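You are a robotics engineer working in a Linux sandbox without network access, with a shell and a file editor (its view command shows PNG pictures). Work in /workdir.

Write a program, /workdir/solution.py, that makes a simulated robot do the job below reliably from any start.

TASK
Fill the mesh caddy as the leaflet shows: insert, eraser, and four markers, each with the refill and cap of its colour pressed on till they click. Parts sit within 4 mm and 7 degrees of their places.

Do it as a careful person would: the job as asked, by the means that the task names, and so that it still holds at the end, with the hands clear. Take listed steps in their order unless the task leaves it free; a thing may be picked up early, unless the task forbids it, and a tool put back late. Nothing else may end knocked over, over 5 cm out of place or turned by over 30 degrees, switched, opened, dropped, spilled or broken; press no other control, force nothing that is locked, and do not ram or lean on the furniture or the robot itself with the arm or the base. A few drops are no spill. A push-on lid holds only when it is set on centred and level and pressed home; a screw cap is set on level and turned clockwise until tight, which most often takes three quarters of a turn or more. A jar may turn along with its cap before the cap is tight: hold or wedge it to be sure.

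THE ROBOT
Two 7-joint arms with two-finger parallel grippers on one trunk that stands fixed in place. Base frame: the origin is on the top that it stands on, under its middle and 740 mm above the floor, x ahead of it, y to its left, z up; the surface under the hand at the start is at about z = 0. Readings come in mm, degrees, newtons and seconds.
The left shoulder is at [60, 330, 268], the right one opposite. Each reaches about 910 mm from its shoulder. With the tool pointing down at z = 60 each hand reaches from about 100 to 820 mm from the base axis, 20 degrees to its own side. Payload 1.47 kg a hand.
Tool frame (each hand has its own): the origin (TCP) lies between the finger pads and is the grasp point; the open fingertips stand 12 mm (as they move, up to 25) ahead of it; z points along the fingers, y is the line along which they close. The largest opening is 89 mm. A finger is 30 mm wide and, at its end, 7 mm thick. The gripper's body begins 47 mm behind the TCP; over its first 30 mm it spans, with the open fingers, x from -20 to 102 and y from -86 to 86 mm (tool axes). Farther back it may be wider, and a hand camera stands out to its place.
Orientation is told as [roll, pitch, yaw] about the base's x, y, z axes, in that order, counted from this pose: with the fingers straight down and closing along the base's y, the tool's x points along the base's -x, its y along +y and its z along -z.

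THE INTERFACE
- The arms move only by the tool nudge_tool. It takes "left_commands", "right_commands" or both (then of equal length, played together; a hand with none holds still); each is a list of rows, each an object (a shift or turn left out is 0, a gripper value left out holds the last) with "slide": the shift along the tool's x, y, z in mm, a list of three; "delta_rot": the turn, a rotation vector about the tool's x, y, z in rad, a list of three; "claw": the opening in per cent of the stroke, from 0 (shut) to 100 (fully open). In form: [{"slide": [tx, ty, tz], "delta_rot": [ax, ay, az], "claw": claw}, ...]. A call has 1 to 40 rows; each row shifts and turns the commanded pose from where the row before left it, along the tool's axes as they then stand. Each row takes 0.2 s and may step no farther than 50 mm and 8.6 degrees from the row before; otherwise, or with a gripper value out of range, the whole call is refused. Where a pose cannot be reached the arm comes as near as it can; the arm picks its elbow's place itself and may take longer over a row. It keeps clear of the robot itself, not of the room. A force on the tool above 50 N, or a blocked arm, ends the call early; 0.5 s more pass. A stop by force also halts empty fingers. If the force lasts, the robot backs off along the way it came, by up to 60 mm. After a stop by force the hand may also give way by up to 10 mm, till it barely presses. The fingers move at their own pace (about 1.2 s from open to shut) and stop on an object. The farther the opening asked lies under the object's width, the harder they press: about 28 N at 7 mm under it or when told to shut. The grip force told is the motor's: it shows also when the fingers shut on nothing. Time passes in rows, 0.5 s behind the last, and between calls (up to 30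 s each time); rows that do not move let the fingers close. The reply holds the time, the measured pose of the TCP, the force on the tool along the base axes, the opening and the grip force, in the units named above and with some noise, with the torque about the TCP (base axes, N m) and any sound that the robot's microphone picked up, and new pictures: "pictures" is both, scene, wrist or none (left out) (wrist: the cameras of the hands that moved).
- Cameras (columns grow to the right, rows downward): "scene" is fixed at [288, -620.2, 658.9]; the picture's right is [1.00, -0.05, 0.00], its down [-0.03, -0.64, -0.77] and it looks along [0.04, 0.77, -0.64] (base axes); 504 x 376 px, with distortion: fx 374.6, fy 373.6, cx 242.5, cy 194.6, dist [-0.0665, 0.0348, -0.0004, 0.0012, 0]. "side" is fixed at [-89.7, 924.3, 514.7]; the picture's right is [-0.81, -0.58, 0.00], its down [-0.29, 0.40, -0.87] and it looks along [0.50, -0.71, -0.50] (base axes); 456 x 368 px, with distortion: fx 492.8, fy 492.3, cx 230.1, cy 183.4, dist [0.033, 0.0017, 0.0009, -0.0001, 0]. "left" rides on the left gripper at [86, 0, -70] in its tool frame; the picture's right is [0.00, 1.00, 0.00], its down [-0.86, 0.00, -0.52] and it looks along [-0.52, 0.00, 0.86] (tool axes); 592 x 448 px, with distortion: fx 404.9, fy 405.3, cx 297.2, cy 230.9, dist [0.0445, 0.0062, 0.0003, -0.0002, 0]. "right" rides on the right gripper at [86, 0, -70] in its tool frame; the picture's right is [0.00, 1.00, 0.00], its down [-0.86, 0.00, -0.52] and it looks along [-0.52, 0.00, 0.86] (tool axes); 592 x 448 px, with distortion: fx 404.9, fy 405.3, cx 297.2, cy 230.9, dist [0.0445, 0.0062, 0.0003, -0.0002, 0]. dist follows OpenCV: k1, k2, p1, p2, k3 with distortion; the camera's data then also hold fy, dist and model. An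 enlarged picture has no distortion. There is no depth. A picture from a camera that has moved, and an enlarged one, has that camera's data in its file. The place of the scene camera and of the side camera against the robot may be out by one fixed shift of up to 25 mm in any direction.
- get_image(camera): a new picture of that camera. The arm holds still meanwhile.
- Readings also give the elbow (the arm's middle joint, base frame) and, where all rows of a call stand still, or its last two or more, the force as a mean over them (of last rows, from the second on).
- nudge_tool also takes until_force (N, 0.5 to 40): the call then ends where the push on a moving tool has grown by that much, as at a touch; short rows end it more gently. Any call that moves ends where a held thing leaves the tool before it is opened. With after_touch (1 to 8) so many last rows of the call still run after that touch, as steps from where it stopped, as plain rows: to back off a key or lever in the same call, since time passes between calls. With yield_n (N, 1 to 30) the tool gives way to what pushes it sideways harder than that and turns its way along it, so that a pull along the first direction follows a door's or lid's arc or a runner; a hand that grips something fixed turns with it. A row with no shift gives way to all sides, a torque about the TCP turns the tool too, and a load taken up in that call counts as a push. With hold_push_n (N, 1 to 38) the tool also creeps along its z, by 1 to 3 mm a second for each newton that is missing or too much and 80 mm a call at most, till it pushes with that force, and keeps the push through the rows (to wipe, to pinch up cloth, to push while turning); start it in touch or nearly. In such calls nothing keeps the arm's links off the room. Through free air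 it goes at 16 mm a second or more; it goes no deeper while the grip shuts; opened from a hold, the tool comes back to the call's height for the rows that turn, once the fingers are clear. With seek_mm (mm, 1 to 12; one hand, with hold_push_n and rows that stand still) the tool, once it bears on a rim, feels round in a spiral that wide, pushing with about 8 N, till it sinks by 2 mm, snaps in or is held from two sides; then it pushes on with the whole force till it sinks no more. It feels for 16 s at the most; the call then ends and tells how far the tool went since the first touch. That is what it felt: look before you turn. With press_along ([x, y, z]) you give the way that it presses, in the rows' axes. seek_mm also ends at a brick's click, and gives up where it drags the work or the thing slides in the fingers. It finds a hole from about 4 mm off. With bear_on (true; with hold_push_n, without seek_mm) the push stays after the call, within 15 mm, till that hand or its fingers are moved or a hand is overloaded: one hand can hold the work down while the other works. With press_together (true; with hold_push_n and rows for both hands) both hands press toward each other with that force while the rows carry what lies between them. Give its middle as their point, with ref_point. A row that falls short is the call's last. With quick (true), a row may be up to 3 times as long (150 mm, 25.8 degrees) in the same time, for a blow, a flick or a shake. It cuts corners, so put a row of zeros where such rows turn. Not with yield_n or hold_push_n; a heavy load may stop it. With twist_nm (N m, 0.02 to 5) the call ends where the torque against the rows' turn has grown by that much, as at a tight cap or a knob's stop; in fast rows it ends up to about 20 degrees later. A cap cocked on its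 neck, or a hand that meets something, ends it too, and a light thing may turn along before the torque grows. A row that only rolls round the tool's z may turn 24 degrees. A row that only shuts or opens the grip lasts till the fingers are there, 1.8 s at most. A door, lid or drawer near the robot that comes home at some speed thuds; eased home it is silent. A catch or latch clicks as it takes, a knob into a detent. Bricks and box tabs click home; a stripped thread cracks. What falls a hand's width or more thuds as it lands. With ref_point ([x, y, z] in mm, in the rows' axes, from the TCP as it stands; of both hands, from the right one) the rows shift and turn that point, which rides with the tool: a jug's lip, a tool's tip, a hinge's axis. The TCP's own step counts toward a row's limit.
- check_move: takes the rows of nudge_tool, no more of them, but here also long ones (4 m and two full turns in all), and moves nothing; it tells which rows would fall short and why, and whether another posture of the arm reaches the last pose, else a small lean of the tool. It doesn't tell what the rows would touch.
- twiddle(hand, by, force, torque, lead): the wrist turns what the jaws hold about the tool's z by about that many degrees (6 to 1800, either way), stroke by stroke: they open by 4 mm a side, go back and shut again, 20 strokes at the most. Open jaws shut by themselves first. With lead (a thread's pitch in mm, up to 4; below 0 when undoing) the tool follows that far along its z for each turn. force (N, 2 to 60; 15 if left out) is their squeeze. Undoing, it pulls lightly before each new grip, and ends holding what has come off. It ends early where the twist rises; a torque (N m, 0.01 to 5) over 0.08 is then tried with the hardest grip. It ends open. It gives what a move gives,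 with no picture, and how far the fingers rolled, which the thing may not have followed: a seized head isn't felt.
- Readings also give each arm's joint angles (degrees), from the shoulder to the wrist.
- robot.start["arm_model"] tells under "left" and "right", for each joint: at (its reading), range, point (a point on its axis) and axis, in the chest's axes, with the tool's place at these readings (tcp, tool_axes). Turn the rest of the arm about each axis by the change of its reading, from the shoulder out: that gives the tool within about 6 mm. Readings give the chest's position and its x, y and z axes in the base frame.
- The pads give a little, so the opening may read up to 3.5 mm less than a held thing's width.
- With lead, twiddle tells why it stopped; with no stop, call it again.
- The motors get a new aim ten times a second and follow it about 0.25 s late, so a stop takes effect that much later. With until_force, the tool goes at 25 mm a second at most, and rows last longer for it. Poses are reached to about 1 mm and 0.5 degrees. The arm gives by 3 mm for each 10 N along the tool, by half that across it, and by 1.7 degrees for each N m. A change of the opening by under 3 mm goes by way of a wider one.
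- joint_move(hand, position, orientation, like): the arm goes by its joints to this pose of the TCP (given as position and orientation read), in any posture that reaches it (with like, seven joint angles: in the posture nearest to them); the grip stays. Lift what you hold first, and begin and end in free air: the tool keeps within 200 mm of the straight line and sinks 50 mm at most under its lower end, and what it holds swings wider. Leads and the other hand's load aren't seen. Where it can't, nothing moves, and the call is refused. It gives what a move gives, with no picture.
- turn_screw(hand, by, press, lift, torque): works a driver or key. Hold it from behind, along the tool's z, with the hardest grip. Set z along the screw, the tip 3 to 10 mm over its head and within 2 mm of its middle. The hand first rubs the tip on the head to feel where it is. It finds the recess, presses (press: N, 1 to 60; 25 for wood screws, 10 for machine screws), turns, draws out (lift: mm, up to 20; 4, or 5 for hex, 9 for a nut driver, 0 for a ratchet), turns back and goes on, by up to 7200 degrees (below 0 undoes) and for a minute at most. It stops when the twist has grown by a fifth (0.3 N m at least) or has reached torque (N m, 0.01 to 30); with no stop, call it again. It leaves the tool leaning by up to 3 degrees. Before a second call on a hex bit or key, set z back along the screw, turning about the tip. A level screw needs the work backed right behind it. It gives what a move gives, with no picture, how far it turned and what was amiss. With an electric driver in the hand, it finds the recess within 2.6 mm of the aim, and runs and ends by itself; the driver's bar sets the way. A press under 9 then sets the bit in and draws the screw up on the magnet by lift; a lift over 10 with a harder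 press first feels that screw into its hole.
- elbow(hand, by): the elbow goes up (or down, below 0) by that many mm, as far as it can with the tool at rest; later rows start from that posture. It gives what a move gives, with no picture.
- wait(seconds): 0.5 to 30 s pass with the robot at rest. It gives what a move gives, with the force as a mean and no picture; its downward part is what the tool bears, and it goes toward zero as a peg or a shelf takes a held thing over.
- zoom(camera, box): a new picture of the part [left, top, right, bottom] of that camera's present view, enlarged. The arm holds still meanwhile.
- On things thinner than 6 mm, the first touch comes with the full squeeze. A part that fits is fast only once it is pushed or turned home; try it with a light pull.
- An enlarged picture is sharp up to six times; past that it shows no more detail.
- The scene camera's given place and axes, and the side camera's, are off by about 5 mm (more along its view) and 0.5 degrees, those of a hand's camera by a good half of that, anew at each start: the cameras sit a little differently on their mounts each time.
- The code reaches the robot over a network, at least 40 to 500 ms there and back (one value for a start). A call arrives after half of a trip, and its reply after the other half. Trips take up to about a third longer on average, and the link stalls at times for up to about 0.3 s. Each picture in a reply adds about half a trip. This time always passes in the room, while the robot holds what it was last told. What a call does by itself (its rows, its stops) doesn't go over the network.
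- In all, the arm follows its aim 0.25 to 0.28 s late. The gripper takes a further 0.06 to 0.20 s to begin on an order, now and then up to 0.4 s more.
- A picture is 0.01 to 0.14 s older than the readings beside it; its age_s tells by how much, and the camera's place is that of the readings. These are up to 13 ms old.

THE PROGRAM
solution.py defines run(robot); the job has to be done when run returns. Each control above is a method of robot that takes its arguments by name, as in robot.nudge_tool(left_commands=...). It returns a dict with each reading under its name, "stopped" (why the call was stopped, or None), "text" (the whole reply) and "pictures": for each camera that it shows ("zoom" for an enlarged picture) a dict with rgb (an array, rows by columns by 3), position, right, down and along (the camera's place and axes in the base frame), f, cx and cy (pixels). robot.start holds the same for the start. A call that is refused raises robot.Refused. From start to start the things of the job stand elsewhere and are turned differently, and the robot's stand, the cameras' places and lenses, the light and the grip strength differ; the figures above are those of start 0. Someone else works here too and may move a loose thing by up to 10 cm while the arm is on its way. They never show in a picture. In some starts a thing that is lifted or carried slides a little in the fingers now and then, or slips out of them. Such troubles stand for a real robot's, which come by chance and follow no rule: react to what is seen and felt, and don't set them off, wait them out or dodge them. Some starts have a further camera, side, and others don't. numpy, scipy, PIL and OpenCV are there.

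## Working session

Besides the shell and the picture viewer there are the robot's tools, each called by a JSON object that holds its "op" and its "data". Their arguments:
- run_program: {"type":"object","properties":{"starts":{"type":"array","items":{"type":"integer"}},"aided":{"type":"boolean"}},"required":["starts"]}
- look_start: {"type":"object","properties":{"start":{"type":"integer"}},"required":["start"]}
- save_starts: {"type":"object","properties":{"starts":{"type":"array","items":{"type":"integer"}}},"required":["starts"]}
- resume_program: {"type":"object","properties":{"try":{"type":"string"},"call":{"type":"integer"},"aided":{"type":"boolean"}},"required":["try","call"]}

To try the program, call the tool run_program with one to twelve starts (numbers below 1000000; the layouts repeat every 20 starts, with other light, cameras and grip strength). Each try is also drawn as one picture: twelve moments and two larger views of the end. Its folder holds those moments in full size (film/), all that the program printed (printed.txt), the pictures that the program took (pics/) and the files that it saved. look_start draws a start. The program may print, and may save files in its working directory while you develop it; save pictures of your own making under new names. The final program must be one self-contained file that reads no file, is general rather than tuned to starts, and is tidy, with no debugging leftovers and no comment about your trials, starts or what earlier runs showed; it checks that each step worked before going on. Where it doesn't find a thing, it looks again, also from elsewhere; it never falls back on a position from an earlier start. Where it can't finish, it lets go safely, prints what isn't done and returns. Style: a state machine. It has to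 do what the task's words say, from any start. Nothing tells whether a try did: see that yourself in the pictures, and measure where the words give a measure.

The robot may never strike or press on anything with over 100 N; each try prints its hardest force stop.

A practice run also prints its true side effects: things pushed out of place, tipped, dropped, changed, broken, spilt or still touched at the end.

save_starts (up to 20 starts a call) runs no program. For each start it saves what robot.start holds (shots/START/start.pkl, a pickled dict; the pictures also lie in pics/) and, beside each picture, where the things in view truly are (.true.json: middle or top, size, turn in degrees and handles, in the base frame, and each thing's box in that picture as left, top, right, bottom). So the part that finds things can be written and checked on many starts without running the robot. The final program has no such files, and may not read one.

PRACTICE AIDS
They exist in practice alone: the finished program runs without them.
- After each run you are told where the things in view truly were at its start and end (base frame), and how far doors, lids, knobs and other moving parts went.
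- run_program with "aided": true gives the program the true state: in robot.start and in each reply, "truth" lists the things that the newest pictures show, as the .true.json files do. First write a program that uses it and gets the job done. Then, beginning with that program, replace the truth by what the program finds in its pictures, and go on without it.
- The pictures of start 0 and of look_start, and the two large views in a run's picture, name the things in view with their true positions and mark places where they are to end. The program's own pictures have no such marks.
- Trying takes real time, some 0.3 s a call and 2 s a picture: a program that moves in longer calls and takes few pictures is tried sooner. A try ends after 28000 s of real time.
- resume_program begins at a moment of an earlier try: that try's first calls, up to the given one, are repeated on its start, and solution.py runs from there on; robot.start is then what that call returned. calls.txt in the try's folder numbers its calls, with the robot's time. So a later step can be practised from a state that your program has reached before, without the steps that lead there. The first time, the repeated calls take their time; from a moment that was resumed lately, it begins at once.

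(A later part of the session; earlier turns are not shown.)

```bash
cd /workdir && cat src/p4_desk.py
```

```text
# ---------------------------------------------------------------------- desk

# Rounds of camera places with the spots that they look at, for the left hand.
STATIONS = [
    [((330, 440, 440), (330, 440, 0)), ((360, 170, 440), (380, 170, 0)), ((270, 100, 430), (200, 100, 0))],
    [((230, 170, 400), (90, 170, 0)), ((240, 500, 400), (130, 470, 0))],
    [((350, 60, 440), (520, 60, 0)), ((420, 430, 440), (520, 430, 0)), ((330, 560, 440), (330, 660, 0))],
]
# What stands in for the things that have not been found yet.
UNSEEN = Thing('unseen', pose=frame([400, 0, 0]), pieces=[block(600, 1400, 0, 140)])
UNSEEN_LEAFLET = Thing('unseen', pose=frame([700, 0, 0]), pieces=[block(300, 1400, 0, 270)])


def camera_poses(position, spot, pan=0):
    """Tool poses that put the camera there, looking at or beside the spot, for each roll of the picture."""
    first = along(position, unit(np.subtract(spot, position)), X)
    return np.array([first @ turn(Z, roll) for roll in range(0, 360, 15)]) @ turn(Y, pan) @ inverse(CAMERA_ON_TOOL)


class Desk:
    """The robot's hands and latest readings, and what is known of the things on the desk."""

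    def __init__(self, robot):
        self.robot, self.readings, self.sounds = robot, robot.start, []
        self.hands = [Hand(self, side) for side in ('left', 'right')]
        self.leaflet, self.rack = Thing('leaflet', 'white'), Thing('rack', 'white')
        self.caddy, self.insert = Thing('caddy', 'black'), Thing('insert', 'black')
        self.eraser = Thing('eraser', 'yellow')
        self.barrels, self.refills, self.caps = (
            [Thing(kind, colour) for colour in COLOURS] for kind in ROUND)
        black, red, blue, green = self.refills
        # In the order of the search: each thing found helps to tell the later ones.
        self.things = [self.leaflet, self.caddy, self.insert, self.eraser, *self.caps, *self.barrels,
                       red, self.rack, green, blue, black]
        self.seats = {}         # what a thing sits in, and its pose there
        self.last_poses = {}    # where lost things were
        self.doubtful = set()   # lying caps whose open end is not known yet
        self.views = []         # the pictures of the latest survey
        self.measured = False   # whether the caddy's pose is known exactly

    def call(self, control, **arguments):
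        self.readings = getattr(self.robot, control)(**arguments)
        if self.readings.get('heard'):
            self.sounds.append(str(self.readings['heard']))
        return self.readings

    # What is known

    def known(self, ignore=None):
        return [thing for thing in self.things if thing.pose is not None and thing is not ignore]

    def unknown(self):
        loads = [hand.load for hand in self.hands]
        return [thing for thing in self.things
                if thing.pose is None and thing not in self.seats and thing not in loads]

    def missing(self):
        return [thing for thing in self.unknown() if thing not in (self.leaflet, self.rack)]

    def obstacles(self, ignore=None):
        return (self.known(ignore) + [UNSEEN] * bool(self.missing())
                + [UNSEEN_LEAFLET] * (self.leaflet.pose is None))

    def scenery(self, thing):
        """What may hide the thing or stand behind it in a picture."""
        return [*self.known(thing), *MAST, *(hand.arm.column for hand in self.hands)]

    def riders(self, thing, pose=np.eye(4)):
        """Copies of all that sits in the thing, posed in its frame."""
        return [copy for rider, (base, seat) in self.seats.items() if base is thing
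                for copy in (rider.at(pose @ seat), *self.riders(rider, pose @ seat))]

    def put(self, thing, pose):
        """Note a thing's pose, or None for one that is lost or taken; what sits in it goes along."""
        if pose is None and thing.pose is not None:
            self.last_poses[thing] = thing.pose
        if pose is not None and thing in self.seats:
            base = self.seats[thing][0]
            self.seats[thing] = base, inverse(base.pose) @ pose
        thing.pose = pose
        self.measured &= thing is not self.caddy
        for rider, (base, seat) in list(self.seats.items()):
            if base is thing:
                self.put(rider, None if pose is None else pose @ seat)

    def seat(self, thing, base, pose):
        self.seats[thing] = base, pose
        self.put(thing, None if base.pose is None else base.pose @ pose)

    def unseat(self, thing):
        self.seats.pop(thing, None)
        self.put(thing, None)

    def free_poses(self, thing):
        """Poses in which the thing could rest as it does now, on the most open parts of the desk."""
        spots = np.mgrid[240:421:20, -460:461:20, :1].reshape(3, -1).T
        room = clearance(self.scenery(thing), spots[:, None] + 20 * Z, 0, 140)
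        poses = np.array([frame(spot) for spot in spots])
        best = distinct(thing, poses, room - 0.05 * np.abs(spots[:, 1]), 3, 100)
        here = frame(-thing.centre * [1, 1, 0]) @ thing.pose
        return [poses[i] @ turn(Z, yaw) @ here for i in best for yaw in (0, 45, -45, 90, -90, 135, -135, 180)]

    # Looking

    def absent(self, thing, view, seen=SEEN):
        """Whether the view ought to show the thing, or what sits in it, and does not."""
        expected = False
        for member in (thing, *(self.seats if thing is self.caddy else ())):
            match = confirm(member, view, self.scenery(member), 4 if view.hand.calibrated else 10)[1]
            if match.share > seen and match.support > LOST:
                return False
            expected |= match.share > seen
        return expected

    def review(self, view):
        """Correct the poses of the loose things that the view shows; return those that are gone."""
        gone = []
        for thing in self.known(self.leaflet):
            if thing not in self.seats and unit(view.pose[:3, 3] - thing.centre)[2] > 0.4:
                others = self.scenery(thing)
                trial, match = follow(thing, view, others)
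                if match.share <= SEEN or match.support <= LOST:
                    if self.absent(thing, view):
                        gone.append(thing)
                elif view.hand.calibrated and match.support > max(view.match(thing, others, 3).support + 0.2, FOUND):
                    self.put(thing, trial.pose)
        for thing in gone:
            self.put(thing, None)
        return gone

    def hints(self, thing):
        standing = [refill for refill in self.refills
                    if refill.pose is not None and refill.upright and refill not in self.seats]
        if thing is self.leaflet:
            return leaflet_poses()
        if thing is self.rack and standing:
            return rack_poses(standing[0])
        if thing.kind == 'refill' and self.rack.pose is not None:
            return slot_poses(self.rack)
        if thing in self.last_poses and thing.kind not in ROUND:
            return poses_around(thing.at(self.last_poses[thing]), 112, 7, 42, 6)
        return ()

    def search(self, views, needed):
        for thing in 2 * self.unknown():
            if thing.pose is None:
                pose, quality = find(thing, views, self.scenery(thing), self.hints(thing), self.riders(thing))
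                if quality > needed:
                    self.put(thing, pose)
                    self.doubtful.discard(thing)
                    if thing.kind == 'cap' and not thing.upright:
                        self.doubtful.add(thing)

    def look(self, hand):
        """Look from where the hand is; it is a trouble if something has been moved."""
        view = hand.view()
        gone = self.review(view)
        if gone:
            self.search([view], SURE)
            raise Trouble(f'the {gone[0].name} is not where it was')
        return view

    def survey(self):
        """Look over the desk from above, and from further places as long as something is missing."""
        self.views = []
        for stations in STATIONS:
            for hand in sorted((hand for hand in self.hands if not hand.load), key=Hand.parked):
                hand.other.park()
                hand.open_to(FULL_OPENING)
                for position, spot in np.array(stations) * hand.mirror:
                    poses = camera_poses(position, spot)
                    with suppress(Trouble):
                        hand.visit(poses, 8 * np.abs(poses[:, 0, 1]))
                        self.views.append(hand.view())
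                        self.review(self.views[-1])
            self.search(self.views, FOUND)
            if not self.missing():
                return
        raise Trouble(f'the {self.missing()[0].name} is nowhere to be seen')

    def circle(self, hand, spot, sights, slopes, enlarged=1):
        """Views of a spot from differing sides; `sights` lists their distances and pans."""
        hand.other.park()
        hand.open_to(FULL_OPENING)
        views, rays = [], [Z] + [Z + slope * heading(yaw) for slope in slopes for yaw in range(0, 360, 45)]
        for distance, pan in sights:
            poses = np.vstack([camera_poses(spot + distance * unit(ray), spot, pan) for ray in rays])
            taken = np.array([view.tool for view in views]).reshape(-1, 1, 4, 4)
            alike = (np.sum(taken[..., :3, :3] * poses[:, :3, :3], (-1, -2)) + 1) / 4
            hand.visit(poses, 25 * np.sum(alike ** 4, 0) + 10 * (1 + poses[:, 2, 2]), margin=35)
            views.append(self.look(hand) if hand.calibrated and enlarged == 1 else hand.view(enlarged))
        hand.withdraw()
        return views

    def calibrate(self, hand):
        """Find how the camera sits on the hand, from near and far views of the insert's holes."""
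        views = self.circle(hand, self.insert.point(0, 0, INSERT_HEIGHT),
                            [(290, 19), (185, -10), (185, 10), (290, -19), (185, 0), (185, 0)], (0.35, 0.7))
        trial, others = self.insert.at(self.insert.pose), self.scenery(self.insert)
        fit([trial], views, others, [16, 10, 6, 4, 3, 3, 3], hand=hand)
        if min(view.match(trial, others, 1.2).support for view in views) < FOUND:
            hand.mount = np.eye(4)
            self.put(self.caddy if self.insert in self.seats else self.insert, None)
            raise Trouble(f'the views of the {hand.side} camera do not agree')
        hand.calibrated = True
        for view in self.views:
            if view.hand is hand:
                self.review(view)
        if self.caddy.pose is not None:
            self.put(self.insert, trial.pose)

    def measure_caddy(self, hand):
        """Find exactly where the caddy is; a big load will hide it from the camera."""
        views = self.circle(hand, self.caddy.centre, 3 * [(280, 0)], (0.25,))
        offsets = [frame(3 * heading(yaw)) for yaw in range(0, 360, 45)]
        if self.refine(self.caddy, views, NEARLY_STILL, offsets) < FOUND:
            self.put(self.caddy, None)
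            raise Trouble('the caddy is not where it was')
        for rider in list(self.seats):
            self.refine(rider, views, SEATED)
        self.measured = True

    def examine(self, hand, cap):
        """Tell the closed end of a lying cap from the open one by its bevel."""
        views = self.circle(hand, cap.centre, 3 * [(200, 0)], (0.25, 0.5), enlarged=3)
        others, ways = self.scenery(cap), [cap.pose, cap.pose @ frame(CAP_HEIGHT * Z) @ turn(X, 180)]
        trials = [[cap.at(pose) for _ in views] for pose in ways]
        for copies in trials:
            for trial, view in zip(copies, views):
                fit([trial], [view], others, view.reaches(trial, 5), LYING_STILL)
        supports = [np.mean([view.match(trial, others, 1.2).support for trial, view in zip(copies, views)])
                    for copies in trials]
        if max(supports) < LOST:
            self.put(cap, None)
            raise Trouble(f'the {cap.name} is not where it was')
        self.put(cap, ways[np.argmax(supports)])
        self.doubtful.remove(cap)

    def refine(self, thing, views, spread, offsets=()):
        """Fit a thing closely to the views, also from offset poses; return how well they bear it out."""
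        others, tries = self.scenery(thing), []
        for offset in (np.eye(4), *offsets):
            trial = thing.at(thing.pose @ offset)
            fit([trial], views, others, views[-1].reaches(trial, 1.5 * spread[0]), spread)
            supports, shares = np.transpose([view.match(trial, others) for view in views])
            quality = supports @ shares / max(shares.sum(), 0.25) - 0.004 * np.linalg.norm(offset[:3, 3])
            tries.append((quality, trial.pose))
        quality, pose = max(tries, key=lambda result: result[0])
        if quality > FOUND:
            self.put(thing, pose)
        return quality

    def refine_hold(self, view):
        """See how the load sits in the fingers now: it may have slid or swung."""
        load, held, others = view.load, view.load.pose, self.scenery(None)
        pivot = view.tool @ frame((fingertip(view.hand.opening) - 10) * Z)

        def fitted(pose, spread):
            load.pose = pose
            fit([load], [view], others, view.reaches(load, 4), spread, pivot)
            return view.match(load, others, 3).support, load.pose

        def change(pose):
            return np.linalg.norm(apply(pose - held, load.vertices), axis=1).max()

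        support, pose = fitted(held, GRIPPED)
        if support < FOUND or change(pose) > 2:
            slides = np.mgrid[-15:16:3, :1, -9:22:3, :1, -40:41:4, :1].reshape(6, -1).T
            poses = pivot @ np.array([twist(slide) for slide in slides]) @ inverse(pivot) @ held
            starts = [held, *poses[distinct(load, poses, likeness(view, load, poses), 6, 4)]]
            tries = [(support, pose), *(fitted(start, SLIDING) for start in starts)]
            support, pose = max(tries, key=lambda result: result[0] - 0.01 * change(result[1]))
        load.pose = pose if support > LOST else held
        view.hand.hold = inverse(view.tool) @ load.pose
```

```bash
cd /workdir && cat src/p5_job.py
```

```text
# ----------------------------------------------------------------------- job

# width: between the pads. upright, lying: where along the part the pads take it, as a
# height and its growth with the tool's lean. entry: how far over its seat it first meets
# what takes it. inside: how far over its seat it is surely in. drops: how far over its
# seat it may be let go to keep the fingers clear. play: the step of a search for the hole.
Handling = namedtuple('Handling', 'width upright lying entry inside drops play')
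HANDLING = {
    'insert': Handling(46, (38, 15), None, 40, 28, (2, 4, 6, 10), 0.8),
    'barrel': Handling(20.5, (62, 11), (54, 30), 52, 38, (0, 4, 10, 20), 2),
    'refill': Handling(16.4, (67.7, 5), (76, 0), 66, 54, (0, 10, 25), 1.3),
    'cap': Handling(22.2, (25, 0), (12, 21), 38, 12, (0,), 1.5),
    'eraser': Handling(50, (18, 10), None, 20, 7, (), 1.5),
}
CLICKING = ('refill', 'cap')
FINGER_ROOM, LIFT, HOVER = 10, 45, 6
HARDEST_PUSH = 20
MOST_SETBACKS = 8
# Where to try next after meeting a rim, in steps of the play along the tool's x and y.
SEARCH = [(0, 0), (0, 0), (1, 0), (-1, 0), (0, 1), (0, -1), (2, 0), (-2, 0), (1, 1), (-1, -1), (1, -1), (-1, 1)]

Step = namedtuple('Step', 'part base seat')


def spins(part):
    """The turns about its axis that leave a part looking the same."""
    return np.array([turn(Z, angle) for angle in range(0, 360, 15 if part.kind in ROUND else 180)])


def gripper_around(part):
    """The spheres of the gripper, both shut on the part and opened from it."""
    width = HANDLING[part.kind].width
    return np.vstack([gripper_spheres(width)[:-BODY_SPHERES], gripper_spheres(width + FINGER_ROOM)])


def grasps(part):
    """The ways to take a part, cheapest first: a cost, the tool's pose on it, and its spins.

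    The tool leans in the plane of the pads; a lean below 0 brings the camera lower.
    """
    handling = HANDLING[part.kind]
    tool = TOOL_DOWN @ frame(-fingertip(handling.width) * Z)
    if part.upright:
        for cost, lean in ((0, 0), (2, -15), (4, 15), (5, -30), (9, 30), (10, -45), (16, 45), (18, -60)):
            height = np.dot(handling.upright, [1, abs(np.sin(np.radians(lean)))])
            yield cost, frame(height * Z) @ turn(Y, lean) @ tool, spins(part)
    elif handling.lying:
        for cost, lean in ((0, -40), (1, -50), (2, -30), (3, -60), (6, -75), (10, -90), (16, 90), (16, 75)):
            side = np.sign(lean)
            corner = [-side * (handling.width / 2 - 1.5), 0,
                      np.dot(handling.lying, [1, abs(np.sin(np.radians(lean)))])]
            spin = inverse(part.pose) @ along(part.pose[:3, 3], part.axis, side * Z)
            yield cost, frame(corner) @ turn(Y, lean) @ tool @ frame(-side * PAD_HALF_WIDTH * X), spin[None]


def landings(step):
    """The poses, in the frame of its base, in which a part may be let go, with their costs."""
    if step.part.kind != 'eraser':
        return [(3 * drop, frame(drop * Z) @ step.seat) for drop in HANDLING[step.part.kind].drops]
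    # The gripper has to lean away from the markers: the outer edge is set down first.
    edge = frame(-step.part.size[1] / 2 * Y)
    return [(roll - 16, step.seat @ frame(1.5 * Y) @ edge @ turn(X, roll) @ inverse(edge))
            for roll in (16, 19, 22, 26)]


class Job:
    """The state machine: each state is a method that returns the next state."""

    def __init__(self, robot):
        desk = self.desk = Desk(robot)
        self.stages = [
            [Step(desk.insert, desk.caddy, frame([0, COMPARTMENT_Y, CADDY_FLOOR]))],
            [Step(barrel, desk.insert, frame(x * X)) for barrel, x in zip(desk.barrels, HOLES)],
            [Step(refill, barrel, frame((BARREL_LENGTH - REFILL_COLLAR) * Z))
             for refill, barrel in zip(desk.refills, desk.barrels)],
            [Step(cap, barrel, frame(BARREL_SHOULDER * Z)) for cap, barrel in zip(desk.caps, desk.barrels)],
            [Step(desk.eraser, desk.caddy, frame([0, TRAY_Y, CADDY_FLOOR]))],
        ]
        self.done = set()
        self.setbacks = 0       # since the last step was done
        self.step = self.hand = self.plans = None
        self.planned = None     # the part's pose for which the plans were made
        self.grasp = None       # the tool's pose in the frame of the part to be taken
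        self.aside = None       # where the part is to be laid for a better grasp, if it has to be
        self.landing = None     # the part's pose in the frame of its base when it is let go
        self.misses = 0         # how often the part has met a rim
        self.unchecked = False  # whether the part has left the fingers and not been seen since

    def run(self):
        state = self.begin
        while state:
            try:
                state = state()
            except (Trouble, self.desk.robot.Refused) as trouble:
                print(f'Setback: {trouble}.')
                self.setbacks += 1
                state = self.recover if self.setbacks <= MOST_SETBACKS else self.give_up

    # Plans

    def plan_taking(self, hand, part, grasp, turns):
        gripper, load = gripper_around(part), part.spheres(inverse(grasp))
        works = part.pose @ turns @ grasp
        paths = [paths_to(works, LIFT * Z, np.vstack([gripper, load]), slant) for slant in (0, 1.2)]
        return hand.plan(np.vstack(paths), np.repeat([0., 3], len(works)), gripper,
                         None if self.needs_pressing(part) else load, part)

    def paths_to_seat(self, step, hold, poses):
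        """The tool's paths for poses of the part in the frame of its base."""
        rise = HANDLING[step.part.kind].entry + HOVER - (poses[:, 2, 3] - step.seat[2, 3]).clip(0, 25)
        works = step.base.pose @ poses @ inverse(hold)
        return paths_to(works, np.outer(rise, step.base.axis), step.part.spheres(hold))

    def plan_seating(self, hand, step, hold):
        costs, poses = zip(*landings(step))
        turns = spins(step.part)
        paths = self.paths_to_seat(step, hold, np.vstack([pose @ turns for pose in poses]))
        return hand.plan(paths, np.repeat(costs, len(turns)), gripper_around(step.part),
                         step.part.spheres(hold), step.part)

    def plan_putting(self, hand, part, hold, pose):
        turns, drops = spins(part), np.array([0, 4, 10])
        works = np.vstack([frame(drop * Z) @ pose @ turns @ inverse(hold) for drop in drops])
        gripper, load = gripper_around(part), part.spheres(hold)
        return hand.plan(paths_to(works, LIFT * Z, np.vstack([gripper, load])),
                         np.repeat(5. * drops, len(turns)), gripper, load, part)

    def best_way(self, step, aside=None):
        """The hand and the plans for taking the part so that it can be seated or laid aside, or None."""
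        best, least = None, np.inf
        for hand in sorted(self.desk.hands, key=lambda hand: -step.part.centre[1] * hand.mirror[1]):
            for cost, grasp, turns in grasps(step.part):
                cost += 0.02 * np.linalg.norm(step.part.centre - hand.arm.shoulder)
                taking = cost + 20 < least and self.plan_taking(hand, step.part, grasp, turns)
                if taking and cost + taking[0].cost + 10 < least:
                    if self.needs_pressing(step.part):
                        onward = taking
                    elif aside is None:
                        onward = self.plan_seating(hand, step, inverse(grasp))
                    else:
                        onward = self.plan_putting(hand, step.part, inverse(grasp), aside)
                    if onward and cost + taking[0].cost + onward[0].cost < least:
                        best, least = (hand, taking, aside), cost + taking[0].cost + onward[0].cost
        return best

    def way_round(self, step):
        """A way to lay the part aside where it can then be taken and seated, or None."""
        part, pose = step.part, step.part.pose
        for aside in self.desk.free_poses(part):
            part.pose = aside
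            onward = self.best_way(step)
            part.pose = pose
            way = onward and self.best_way(step, aside)
            if way:
                return way
        return None

    def open_steps(self):
        """What is left of the first unfinished stage, the seats that are hardest to reach first."""
        for stage in self.stages:
            steps = [step for step in stage if step.part not in self.done]
            if steps:
                side = sum(step.part.centre[1] for step in steps)
                shoulder = self.desk.hands[int(side < 0)].arm.shoulder
                return sorted(steps, key=lambda step: -np.linalg.norm((step.base.pose @ step.seat)[:3, 3] - shoulder))
        return []

    # Checks

    def holds_part(self):
        return abs(self.hand.opening - HANDLING[self.step.part.kind].width) < 4.5

    def check_grip(self):
        if not self.holds_part():
            raise Trouble(f'the {self.step.part.name} is not in the fingers')

    def needs_pressing(self, part):
        """Whether a marker's part stands in its seat already, though not home."""
        return part in self.desk.seats and part.kind in ROUND

    def clicked(self):
        return any(word in sound for sound in self.desk.sounds for word in ('snap', 'click'))

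    def height_over_seat(self):
        seat = self.step.base.pose @ self.step.seat
        return (self.hand.pose @ self.hand.hold - seat)[:3, 3] @ self.step.base.axis

    def come_down(self, pose):
        if not self.hand.slide(pose, 5, guard=5):
            raise Trouble(f'the {self.hand.side} hand met something on its way down')

    def assume_seated(self):
        """A part that has left the fingers is first looked for in its seat."""
        self.hand.load, self.unchecked = None, True
        self.desk.seat(*self.step)

    def let_go(self):
        """Lower the part until it touches something, and leave it there."""
        hand = self.hand
        high = hand.aim
        with suppress(Trouble):
            hand.slide(frame(-high[2, 3] * Z) @ high, 5, guard=3)
        hand.open_to(hand.opening + FINGER_ROOM)
        hand.load = None
        hand.slide(high)

    # States

    def begin(self):
        for hand in self.desk.hands:
            hand.rise(290)
        return self.survey

    def survey(self):
        self.desk.survey()
        return self.resume()

    def choose(self):
        """Pick the next part, the hand for it and the way to take it."""
        if self.desk.missing():
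            return self.survey
        if self.unchecked:
            return self.revisit
        steps = self.open_steps()
        if not steps:
            return self.finish
        for self.step in steps:
            if self.step.part in self.desk.doubtful:
                return self.examine
        for planner, self.step in product((self.best_way, self.way_round), steps):
            way = planner(self.step)
            if way:
                (self.hand, self.plans, self.aside), self.planned = way, self.step.part.pose
                if self.uncalibrated():
                    return self.calibrate
                return self.approach if self.desk.measured and self.step.base is not self.desk.caddy else self.measure
        raise Trouble(f'there is no way to take and seat the {steps[0].part.name}')

    def uncalibrated(self):
        """The hands whose cameras have to be calibrated now, while the insert's holes are free."""
        return [hand for hand in self.desk.hands
                if not hand.calibrated and (hand is self.hand or self.desk.insert in self.done)]

    def calibrate(self):
        for hand in self.uncalibrated():
            self.desk.calibrate(hand)
        return self.choose

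    def examine(self):
        cap = self.step.part
        self.hand = max(self.desk.hands, key=lambda hand: cap.centre[1] * hand.mirror[1])
        self.desk.examine(self.hand, cap)
        return self.choose

    def measure(self):
        self.desk.measure_caddy(self.hand)
        return self.approach

    def approach(self):
        """Come down to just over the part and see exactly where it is."""
        hand, part = self.hand, self.step.part
        hand.other.park()
        hand.travel(self.plans)
        hand.open_to(HANDLING[part.kind].width + FINGER_ROOM)
        planned, path = self.planned, hand.path
        views = [self.desk.look(hand)]
        self.come_down((part.pose @ inverse(planned) @ path)[1])
        views.append(self.desk.look(hand))
        if self.desk.refine(part, views, NEARLY_STILL) < FOUND:
            self.desk.unseat(part)
            raise Trouble(f'the {part.name} is not where it was')
        self.grasp = inverse(planned) @ path[-1]
        hand.path = part.pose @ inverse(planned) @ path
        if np.isinf(hand.crowding(hand.path[None], gripper_around(part), ignore=part, margin=0)[0]):
            raise Trouble(f'there is too little room around the {part.name}')
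        return self.grip

    def grip(self):
        hand, part = self.hand, self.step.part
        work = hand.path[-1]
        self.come_down(work + 0.2 * (hand.path[1] - work))
        hand.settle(fingertip(hand.opening) * Z[None])
        if not hand.slide(work, 2, guard=4) and hand.pose[2, 3] - work[2, 3] > 3:
            raise Trouble(f'the fingers met something at the {part.name}')
        hand.open_to(0)
        self.check_grip()
        # The pads centre and align the part; only the error in their plane remains.
        error = untwist(inverse(hand.pose) @ work) * [1, 0, 1, 0, 1, 0]
        hand.load, hand.hold = part, twist(error) @ inverse(self.grasp)
        in_seat = self.needs_pressing(part)
        self.desk.unseat(part)
        self.misses = 0
        self.desk.sounds.clear()
        return self.press if in_seat else self.lift

    def lift(self):
        self.hand.withdraw()
        self.check_grip()
        return self.carry if self.aside is None else self.put_down

    def carry(self):
        hand, step = self.hand, self.step
        hand.other.park()
        hand.travel(self.plan_seating(hand, step, hand.hold))
        self.check_grip()
        self.landing = inverse(step.base.pose) @ hand.path[-1] @ hand.hold
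        self.sight()
        self.come_down(hand.path[1] + 0.5 * (hand.path[0] - hand.path[1]))
        self.sight()
        self.come_down(hand.path[1])
        return self.align

    def sight(self):
        """See how the part sits in the fingers and where its base is, and lay the path anew."""
        hand, step = self.hand, self.step
        view = self.desk.look(hand)
        self.check_grip()
        self.desk.refine_hold(view)
        if self.desk.absent(self.desk.caddy, view, seen=0.2):
            self.desk.put(self.desk.caddy, None)
            raise Trouble('the caddy is not where it was')
        if step.base is not self.desk.caddy:
            self.desk.refine(step.base, [view], SEATED)
        paths = self.paths_to_seat(step, hand.hold, self.landing[None])
        if np.isinf(hand.crowding(paths, gripper_around(step.part), margin=-1)[0]):
            raise Trouble(f'there is too little room to seat the {step.part.name} as it is held')
        hand.path = paths[0]

    def align(self):
        """Bring the part exactly over its seat."""
        hand, part = self.hand, self.step.part
        self.sight()
        sideways = unit(hand.aim[:3, 1] * [1, 1, 0])
        offset = np.dot(SEARCH[self.misses], [np.cross(sideways, Z), sideways])
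        hand.path = frame(HANDLING[part.kind].play * offset) @ hand.path
        hand.slide(hand.path[1], 5)
        ends = np.outer([-1, 1], [0 if part.kind in ROUND else part.size[0] / 2, 0, 0])
        hand.settle(apply(hand.hold, ends))
        return self.lower

    def lower(self):
        """Feel the part into its seat."""
        hand, part = self.hand, self.step.part
        handling, (_, near, work) = HANDLING[part.kind], hand.path
        way = work - near
        inside = near + way * min((handling.entry + HOVER - handling.inside) / np.linalg.norm(way), 1)
        if hand.slide(inside, 1, guard=3):
            hand.slide(work, 2, guard=3)
        self.check_grip()
        if hand.aim[2, 3] > inside[2, 3] + 2:
            hand.slide(near, 5)
            self.misses += 1
            if self.misses == len(SEARCH):
                self.misses, self.desk.measured = 0, False
                raise Trouble(f'the {part.name} does not go into the {self.step.base.name}')
            return self.align
        reaches_seat = self.landing[2, 3] < self.step.seat[2, 3] + 1
        return self.press if part.kind in CLICKING and reaches_seat else self.release

    def press(self):
        """Push the part down by small steps, and straight, until it clicks."""
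        hand, down = self.hand, -self.step.base.axis
        for _ in range(25):
            if self.clicked() or -hand.read('ft_force') @ down > HARDEST_PUSH or self.height_over_seat() < -5:
                break
            drift = (hand.aim - hand.pose)[:3, 3]
            hand.slide(frame(down) @ hand.aim, lead=0.7 * (drift - down * (drift @ down)))
        hand.slide(frame(down * (down @ (hand.pose - hand.aim)[:3, 3])) @ hand.aim, 2)
        return self.release

    def release(self):
        hand, step = self.hand, self.step
        hand.open_to(HANDLING[step.part.kind].width + FINGER_ROOM)
        self.assume_seated()
        hand.slide(frame(LIFT * step.base.axis) @ hand.aim, 5)
        return self.inspect

    def inspect(self):
        view = self.desk.look(self.hand)
        self.hand.withdraw()
        return self.judge([view])

    def revisit(self):
        return self.judge(self.desk.circle(self.hand, self.step.part.centre, 2 * [(240, 0)], (0.6,)))

    def judge(self, views):
        """See whether the part sits as it should."""
        step, part = self.step, self.step.part
        self.unchecked = False
        caught = [frame(5 * Z), frame(10 * Z), inverse(step.seat) @ landings(step)[0][1]]
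        if self.desk.refine(part, views, JUST_SEATED, caught) < FOUND and not self.clicked():
            self.desk.unseat(part)
            raise Trouble(f'the {part.name} is not in the {step.base.name}')
        error = untwist(inverse(step.seat) @ self.desk.seats[part][1])
        if not (self.clicked() if part.kind in CLICKING else error[2] < 3 and np.abs(error[3:]).max() < 5):
            raise Trouble(f'the {part.name} is not home in the {step.base.name}')
        self.desk.seat(part, step.base, step.seat)
        self.done.add(part)
        self.setbacks = 0
        return self.choose

    def recover(self):
        """Get clear of the work and find out what the setback has left behind."""
        hand = self.hand
        if hand:
            if hand.load and not self.holds_part():
                self.assume_seated()
            if not hand.load and len(hand.path):
                hand.open_to(HANDLING[self.step.part.kind].width + FINGER_ROOM)
            hand.withdraw()
        return self.survey if self.desk.missing() else self.resume()

    def resume(self):
        """After a setback a part is tried again as it is held, unless it hides a caddy to be measured."""
        if not (self.hand and self.hand.load):
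            return self.choose
        located = self.desk.measured or self.step.base is not self.desk.caddy
        return self.carry if located and self.aside is None and self.setbacks % 3 else self.put_down

    def put_down(self):
        """Lay the part aside, or else set it down where it was taken."""
        hand, part = self.hand, self.step.part
        origin = self.desk.last_poses[part] if self.aside is None else self.aside
        hand.other.park()
        hand.travel(self.plan_putting(hand, part, hand.hold, origin))
        self.come_down(hand.path[1])
        hand.settle(hand.hold[None, :3, 3])
        hand.slide(hand.path[2], 2, guard=3)
        hand.open_to(HANDLING[part.kind].width + FINGER_ROOM)
        hand.load = None
        self.desk.put(part, origin)
        hand.withdraw()
        return self.choose

    def finish(self):
        for hand in self.desk.hands:
            hand.park()
        print('The caddy is filled.')

    def give_up(self):
        """Let go of any part as gently as can be, and get the hands clear."""
        self.desk.things = [thing for thing in self.desk.things if thing not in self.desk.missing()]
        for action in (self.put_down, self.let_go):
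            if self.hand and self.hand.load:
                with suppress(Trouble, self.desk.robot.Refused):
                    action()
        for hand in self.desk.hands:
            with suppress(Trouble, self.desk.robot.Refused):
                hand.park()
        left = [step.part.name for stage in self.stages for step in stage if step.part not in self.done]
        print(f'Not done: {", ".join(left)}.')


def run(robot):
    Job(robot).run()
```

```bash
cd /workdir && cat mock.py && cat src/x_log.py src/x_snap.py && cat rep.py
```

```text
"""mock.py LAYOUT [event ...]: kinematic stand-in for the robot, to find Python errors and logic loops.
event = state:part:what[:n]  what = movepart|movecaddy|moverack|drop|dropin|slide|vanish ; fires at the n-th entry"""
exec(open('/workdir/dev.py').read())
PAINT={'black':(25,25,28),'red':(190,30,35),'green':(30,120,60),'blue':(35,45,170),'yellow':(225,185,40),'white':(235,235,235)}
class Mock:
    class Refused(Exception): pass
    def __init__(m,s):
        st,_=survey(s); T=truth(s); m.rng=np.random.default_rng(s); m.clock=0
        r=FR(); r.start=st; m.job=Job(r); m.d=m.job.desk
        for t in m.d.things: t.pose=true_thing(t.name,T[t.name]).pose
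        m.steps={x.part:x for g in m.job.stages for x in g}
        m.H={h.side:h for h in m.d.hands}; m.q={k:h.posture for k,h in m.H.items()}
        m.cmd={k:h.arm.forward(m.q[k][None])[0][0] for k,h in m.H.items()}; m.w={k:88.8 for k in m.H}; m.held={k:None for k in m.H}; m.clicked=set()
        m.start={**st,**m.reply()}; m.calls=0
    def reply(m,stopped=None,heard=None,text=''):
        r=dict(clock=m.clock,stopped=stopped,heard=heard,text=text); m.calls=getattr(m,'calls',0)+1
        for k,T in m.cmd.items():
            r.update({k+'_position':T[:3,3].tolist(),k+'_orientation':Rotation.from_matrix((T@TOOL_DOWN)[:3,:3]).as_euler('xyz',degrees=True).tolist(),
                      k+'_width':m.w[k],k+'_joint angles':m.q[k].tolist(),k+'_ft_force':[0,0,0]})
        return r
    def wait(m,seconds): return m.reply()
    def check_move(m,**k): return m.reply()
    def go(m,k,T,q):
        q,ok=m.H[k].arm.solve(T[None],np.array([q],float),12)
        if not ok[0]: return False
        m.q[k],m.cmd[k]=q[0],T
        if m.held[k]: m.held[k][0].pose=T@m.held[k][1]
        return True
    def joint_move(m,hand,position,orientation,like):
        if not m.go(hand,frame(position,Rotation.from_euler('xyz',orientation,degrees=True).as_matrix())@TOOL_DOWN,like): raise m.Refused('no way')
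        return m.reply()
    def off(m,t):
        x=m.steps[t]
        if x.base.pose is None: return np.array([99.,99,0])
        return (inverse(x.base.pose@x.seat)@t.pose)[:3,3]
    def fall(m,t,scatter=False):
        o=m.off(t); x=m.steps[t]
        if np.hypot(*o[:2])<5 and not scatter:
            high=t.kind in CLICKING and t not in m.clicked
            m.d.seat(t,x.base,x.seat@frame((6 if t.kind=='cap' else 1)*high*Z)); return
        R=resting_poses(t); ax=2 if t.kind in ROUND else 0; c=t.centre*[1,1,0]
        P=R[m.rng.integers(1,len(R))] if scatter else R[np.argmax(R[:,:3,ax]@t.pose[:3,ax])]
        for i in range(300):
            t.pose=frame(c-t.at(P).centre*[1,1,0]+m.rng.normal(0,i,3)*[1,1,0])@P
            sp=t.spheres(t.pose)
            if not scatter or clearance(m.d.scenery(t),sp[:,:3],sp[:,3])>15: break
    def nudge_tool(m,left_commands=None,right_commands=None,until_force=None):
        k='left' if left_commands else 'right'; heard=None
        assert 1<=len(left_commands or right_commands)<=40
        for row in left_commands or right_commands:
            sl,ro=np.array(row.get('slide',[0,0,0.])),np.array(row.get('delta_rot',[0,0,0.]))
            assert np.linalg.norm(sl)<=50 and np.linalg.norm(ro)<0.15
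            before=m.cmd[k]
            if not m.go(k,m.cmd[k]@twist(np.r_[sl,np.degrees(ro)]),m.q[k]): return m.reply(text='out of reach')
            down=m.cmd[k][2,3]<before[2,3]-1e-6
            if m.held[k]:
                t=m.held[k][0]; o=m.off(t); aligned=np.hypot(*o[:2])<(5 if t.kind=='eraser' else 2.5)
                if t.kind in CLICKING and aligned and o[2]<0.3 and t not in m.clicked and not until_force: m.clicked.add(t); heard='snap'
                pts=apply(t.pose,t.vertices[::3]); hit=pts[:,2].min()<0 or (aligned and o[2]<(1 if t.kind in CLICKING else 0))
                hit|=not aligned and any(x.distance(pts).min()<-1 for x in m.d.known(t) if x.kind!='rack')
                if hit and until_force and down: return m.reply(stopped='force')
            if 'claw' in row:
                w=row['claw']*.888
                if m.held[k] and w>m.w[k]: t=m.held[k][0]; m.held[k]=None; m.fall(t)
                elif not m.held[k] and w<m.w[k]:
                    for t in reversed(sorted(m.steps,key=lambda t:(t.kind=='cap',t.kind=='refill',t.kind=='barrel'))):
                        W=HANDLING[t.kind].width
                        if t.pose is not None and w<W<m.w[k] and t.distance(apply(m.cmd[k],np.array([[x,0,fingertip(W)-z] for x in (-14,0,14) for z in (1,10,20)]))).min()<-3:
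                            m.d.seats.pop(t,None); m.held[k]=(t,inverse(m.cmd[k])@t.pose); w=W; break
                if not m.held[k] or w==HANDLING[m.held[k][0].kind].width: m.w[k]=w
        return m.reply(heard=heard)
    def zoom(m,camera,box):
        k=592/(box[2]-box[0]); P=m.cmd[camera]@CAMERA_ON_TOOL; f=405*k
        img=np.full((448,592,3),135.); zb=np.full((448,592),np.inf)
        for t in (*m.d.known(),*m.d.scenery(None)[-4:],fingers(m.cmd[camera],m.w[camera])):
            for pc in t.pieces:
                L=apply(inverse(P)@t.pose,pc.vertices)
                if L[:,2].max()<5: continue
                px=L[:,:2]/np.maximum(L[:,2:],5)*f+[295.5,223.5]; a=np.clip(px.min(0)-2,0,[592,448]).astype(int); b=np.clip(px.max(0)+2,0,[592,448]).astype(int)
                if (b<=a).any(): continue
                v,u=np.mgrid[a[1]:b[1],a[0]:b[0]]; rays=unit(np.c_[(u.ravel()-295.5)/f,(v.ravel()-223.5)/f,np.ones(u.size)])@P[:3,:3].T
                dep=pc.entry((P[:3,3]-t.pose[:3,3])@t.pose[:3,:3],rays@t.pose[:3,:3]).reshape(u.shape); near=dep<zb[v,u]
                hull=cv2.fillConvexPoly(np.zeros(u.shape,np.uint8),cv2.convexHull(((px-a)*16).astype(np.int32)),1,cv2.LINE_8,4)
                if L[:,2].min()>5: near&=hull>0
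                col=PAINT.get(t.colour,(150,150,150)) if pc.tinted else {'insert':(150,155,165),'eraser':(30,30,30),'leaflet':(170,170,170),'rack':(160,160,160)}.get(t.kind,(215,215,215))
                zb[v[near],u[near]]=dep[near]; img[v[near],u[near]]=col
        img=cv2.GaussianBlur(img,(0,0),.6)+m.rng.normal(0,2,img.shape)
        return dict(text='',pictures=dict(zoom=dict(rgb=img.clip(0,255).astype(np.uint8),position=P[:3,3],right=P[:3,0],down=P[:3,1],along=P[:3,2],f=f,cx=295.5,cy=223.5)))
    def event(m,what,name):
        t=next(x for x in m.d.things if x.name==name); k=next((k for k in m.held if m.held[k]),None)
        if what.startswith('move'):
            t={'movecaddy':m.d.caddy,'moverack':m.d.rack}.get(what,t); p=t.pose
            group=[t]+[r for r in m.d.refills if t is m.d.rack and r not in m.d.seats and t.distance(r.point(0,0,5))<0]
            for i in range(500):
                M=frame(t.centre+m.rng.uniform(30,95)*heading(m.rng.uniform(0,360)))@turn(Z,m.rng.uniform(-25,25))@frame(-t.centre); sp=t.spheres(M@p)
                if clearance([x for x in m.d.scenery(t) if x not in m.d.seats and x not in group],sp[:,:3],sp[:,3])>15: break
            for x in group: m.d.put(x,M@x.pose)
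        elif k and what=='slide':
            pv=frame(10*Z); m.held[k]=(t,pv@twist([1,0,4,0,5,0])@inverse(pv)@m.held[k][1]); t.pose=m.cmd[k]@m.held[k][1]
        elif k:
            m.held[k]=None; m.w[k]=0.
            if what=='vanish': t.pose=None
            else: m.fall(t,what=='drop')
if __name__=='__main__':
    m=Mock(int(sys.argv[1])); events=[e.replace('-',' ').split(':') for e in sys.argv[2:]]; seen={}; trace=[]; t0=time.time()
    def wrap(name):
        f=getattr(Job,name)
        def g(self):
            part=self.step.part.name if self.step else ''; n=seen[name,part]=seen.get((name,part),0)+1
            for e in events:
                if e[0]==name and part.endswith(e[1]) and len(e)<5 and n==int((e+[1])[3]): m.event(e[2],part); print(' EVENT',e,part); e+=[1,1]
            if name in ('survey','revisit','put_down','give_up','measure'): print('  ',name,part,f'{time.time()-t0:.0f}s',flush=True)
            return f(self)
        setattr(Job,name,g)
    for n in 'survey choose calibrate approach examine measure put_down grip lift carry align lower press release inspect revisit recover give_up'.split(): wrap(n)
    import faulthandler; faulthandler.dump_traceback_later(400,exit=True)
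    run(m)
    print(sys.argv[1:],f'{time.time()-t0:.0f}s',m.calls,'calls; not seated:',[t.name for t in m.steps if t not in m.d.seats or (t.kind in CLICKING and t not in m.clicked)])


# ---- dev logging (never in the final file)
import sys, time, pickle, traceback
_moves = []; _snaps = []; _RESUME = None
def _plain(r): return {k: v for k, v in r.items() if k not in ('pictures', 'text', 'truth', 'arm_model')}
_L = open('log.txt', 'w'); _truth = {}; _views = []; _T0 = time.time()
_NAMES = {'mesh caddy': 'caddy', 'pen insert': 'insert', 'board eraser': 'eraser', 'refill rack': 'rack'}
def _short(n): return _NAMES.get(n, n.replace(' marker', ' ').replace(' pen', ' ').replace('  ', ' '))
def log(*a): print(*a, file=_L, flush=True)
def _r(v, n=1): return str(np.round(np.asarray(v, float), n).tolist()).replace(' ', '')
def _err(th):
    t = _truth.get(th.name)
    if t is None or th.pose is None: return ''
    e = th.centre - t['centre']
    if th.kind in ROUND: extra = f"tilt {angle_between(th.axis, Z):.1f}/{t['tilt']}"
    else: extra = f"yaw {(np.degrees(np.arctan2(th.pose[1,0], th.pose[0,0])) - t['yaw'] + 90) % 180 - 90:.1f} tilt {t['tilt']}"
    return f'ERR{_r(e)} {extra}'
class _Robot:
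    def __init__(s, robot): s._r = robot; s.n = 0; s.start = robot.start; s.Refused = robot.Refused; s.pic = 0; s.last = robot.start
    def __getattr__(s, name):
        def f(**k):
            before = s.last
            try: r = getattr(s._r, name)(**k)
            except s.Refused as e:
                log('    REFUSED', name, str(e)[:60], _r(k.get('position', 0), 0), _r(k.get('like', 0), 0))
                if name == 'joint_move': _moves.append((s.n, k, _plain(before), None))
                raise
            s.n += 1
            if 'left_position' in r: s.last = r
            if name == 'joint_move':
                _moves.append((s.n, k, _plain(before), _plain(r))); q = np.array(r[k['hand'] + '_joint angles']); way = np.abs(q - before[k['hand'] + '_joint angles']).max()
                if np.abs(q - k['like']).max() > 12 or r['clock'] - before['clock'] > 3 + way / 25: log(f"    #{s.n} ODD joint_move {r['clock'] - before['clock']:.1f}s from {_r(before[k['hand'] + '_joint angles'], 0)} like {_r(k['like'], 0)} got {_r(q, 0)}")
            if name == 'zoom':
                _truth.clear(); _truth.update({_short(t['name']): t for t in r.get('truth') or []}); s.pic += 1
            if r.get('stopped') or r.get('heard'): log(f'    #{s.n} {name} t={r.get("clock")} stopped={str(r.get("stopped"))[:110]} heard={r.get("heard")}')
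            if 'would fall short' in r['text'] or 'out of reach' in r['text']: log('    TEXT', r['text'][-300:].replace('\n', ' '))
            return r
        return f
def _wrap(cls, name, after):
    f = getattr(cls, name)
    def g(self, *a, **k):
        r = f(self, *a, **k); after(self, r, *a, **k); return r
    setattr(cls, name, g)
def _save(hand, view, *a):
    d = hand.desk
    _views.append(dict(n=d.robot.pic, call=d.robot.n, side=hand.side, reported=view.reported, mount=hand.mount, opening=hand.opening, focal=view.focal, centre=view.centre,
                       hold=hand.hold if hand.load else None, load=hand.load and hand.load.name, things={t.name: t.pose for t in d.known()}, truth=dict(_truth),
                       png=cv2.imencode('.png', np.clip(view.rgb * 120, 0, 255).astype(np.uint8))[1]))
_wrap(Hand, 'view', _save)
_wrap(Desk, 'refine', lambda s, m, th, v, sp, *a: log(f'    v{s.robot.pic} refine {th.name} [{m:.2f},{v[-1].outline(th, s.scenery(th)).share if th.pose is not None else 0:.2f}] {_r(th.centre) if th.pose is not None else None} {_err(th)}'))
_f = Desk.refine_hold
def _rh(s, view):
    h0 = view.hand.hold; e0 = _err(view.load); p0 = view.load.pose; _f(s, view); r = np.linalg.norm(apply(view.load.pose - p0, view.load.vertices), axis=1).max()
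    log(f'    v{s.robot.pic} hold {r:.2f} change {_r(untwist(view.hand.hold @ inverse(h0))[[0, 2, 4]])} before {e0} after {_err(view.load)}' + (' SLID' if r > 3 else ''))
Desk.refine_hold = _rh
_wrap(Desk, 'calibrate', lambda s, r, h: log(f'    mount {h.side} {_r(untwist(h.mount), 2)} {_err(s.insert)}'))
_wrap(Desk, 'search', lambda s, r, v, n: log('    search', len(v), 'unknown', [t.name for t in s.unknown()]))
_wrap(Desk, 'review', lambda s, r, v: r and log(f'    v{s.robot.pic} gone', [t.name for t in r]))
_wrap(Hand, 'settle', lambda s, r, p: log(f'    settle {_r((apply(s.aim, p) - apply(s.pose, p))[0])}'))
_put = Desk.put
def _lp(s, th, pose):
    if pose is not None and th.pose is not None and th not in s.seats and sys._getframe(1).f_code.co_name == 'review':
        e0 = _err(th); _put(s, th, pose); log(f'    v{s.robot.pic} review moved {th.name} {e0} -> {_err(th)}')
    else: _put(s, th, pose)
Desk.put = _lp
def _state(name):
    f = getattr(Job, name)
    def g(self):
        h = self.hand; d = self.desk
        info = f"{self.step.part.name} {h.side} w={h.opening} F={_r(h.read('ft_force'))}" if h else ''
        if name in ('lower', 'press', 'release') and h.load: info += f' over={self.height_over_seat():.1f} misses={self.misses}'
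        if name in ('lift', 'align') and h.load: a = h.hold[:3, 2]; info += f' lean={np.degrees(np.arctan2(a[0], -a[2])):.0f}'
        log(f"#{d.robot.n} t={d.readings['clock']} r={time.time() - _T0:.0f} {name} {info}")
        with suppress(ValueError): _snaps.append(_snapshot(self, name))
        try: return f(self)
        except Trouble as e: log('  TROUBLE', e); raise
    setattr(Job, name, g)
for _n in ('survey', 'choose', 'calibrate', 'approach', 'examine', 'measure', 'put_down', 'grip', 'lift', 'carry', 'align', 'lower', 'press', 'release', 'inspect', 'revisit', 'recover', 'finish', 'give_up'):
    if hasattr(Job, _n): _state(_n)
def run(robot):
    r = _Robot(robot)
    try:
        if _RESUME:
            import base64, zlib
            start, snap = pickle.loads(zlib.decompress(base64.b64decode(_RESUME)))
            r.start = {**robot.start, **snap['readings'], **start, 'pictures': {k: {'rgb': np.zeros(v)} for k, v in start['shapes'].items()}}; r.n = snap['call']; r.last = r.start
            job = Job(r); _restore(job, snap); job.begin = getattr(job, snap['state']); job.run()
        else: Job(r).run()
    except Exception: log(traceback.format_exc()); print('CRASH', traceback.format_exc()[-400:])
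    pickle.dump(_views, open('views.pkl', 'wb'))
    start = {k: r.start[k] for k in ('arm_model', 'chest position', 'chest axes')}; start['shapes'] = {k: v['rgb'].shape for k, v in r.start['pictures'].items()}
    pickle.dump((start, _snaps, _moves), open('snaps.pkl', 'wb'))


# ---- dev snapshots (never in the final file)
def _enc(v, d):
    if isinstance(v, Thing): return ('T', d.things.index(v))
    if isinstance(v, Hand): return ('H', d.hands.index(v))
    if isinstance(v, tuple) and hasattr(v, '_fields'): return ('N', type(v).__name__, [_enc(x, d) for x in v])
    if isinstance(v, dict): return ('D', [(_enc(a, d), _enc(b, d)) for a, b in v.items()])
    if isinstance(v, (list, tuple, set)): return ('L', type(v).__name__, [_enc(x, d) for x in v])
    if isinstance(v, np.ndarray): return ('A', v.tolist())
    return ('V', v.item() if isinstance(v, np.generic) else v)
def _dec(v, d):
    k = v[0]
    if k == 'T': return d.things[v[1]]
    if k == 'H': return d.hands[v[1]]
    if k == 'N': return globals()[v[1]](*[_dec(x, d) for x in v[2]])
    if k == 'D': return {_dec(a, d): _dec(b, d) for a, b in v[1]}
    if k == 'L': return {'list': list, 'tuple': tuple, 'set': set}[v[1]](_dec(x, d) for x in v[2])
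    return np.array(v[1]) if k == 'A' else v[1]
def _snapshot(job, state):
    d = job.desk; pick = lambda o, skip: {k: _enc(v, d) for k, v in vars(o).items() if k not in skip and not callable(v)}
    return dict(state=state, call=d.robot.n, readings={k: v for k, v in d.readings.items() if k not in ('pictures', 'text', 'truth', 'arm_model')},
                job=pick(job, ('desk', 'stages')), desk=pick(d, ('robot', 'readings', 'views')), poses=[_enc(t.pose, d) for t in d.things],
                hands=[pick(h, ('desk', 'arm', 'random')) for h in d.hands])
def _restore(job, snap):
    d = job.desk
    for o, part in ((job, snap['job']), (d, snap['desk']), *zip(d.hands, snap['hands'])):
        for k, v in part.items(): setattr(o, k, _dec(v, d))
    for t, p in zip(d.things, snap['poses']): t.pose = _dec(p, d)
    d.readings = {**d.readings, **snap['readings']}
"""rep.py RUN: one short block per start"""
import sys,glob,re
for d in sorted(glob.glob(f'/workdir/runs/{sys.argv[1]}_start*'),key=lambda p:int(p.split('start')[-1])):
    try: L=open(d+'/log.txt').read().splitlines()
    except OSError: continue
    states=[l for l in L if l.startswith('#')]
    print('==',d.split('/')[-1],states[-1][:40],'refused',sum('REFUSED' in l for l in L),'odd',sum('ODD' in l for l in L),'misses',sum(' lower ' in l and 'misses=0' not in l for l in L))
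    last=''
    for l in L:
        if l.startswith('#'): last=' '.join(l.split()[:1]+l.split()[3:7])
        elif 'TROUBLE' in l or 'Error' in l or 'held thing left' in l or ('heard=' in l and 'heard=None' not in l and 'heard=snap' not in l): print('  ',last,'|',l.strip()[:130])
```

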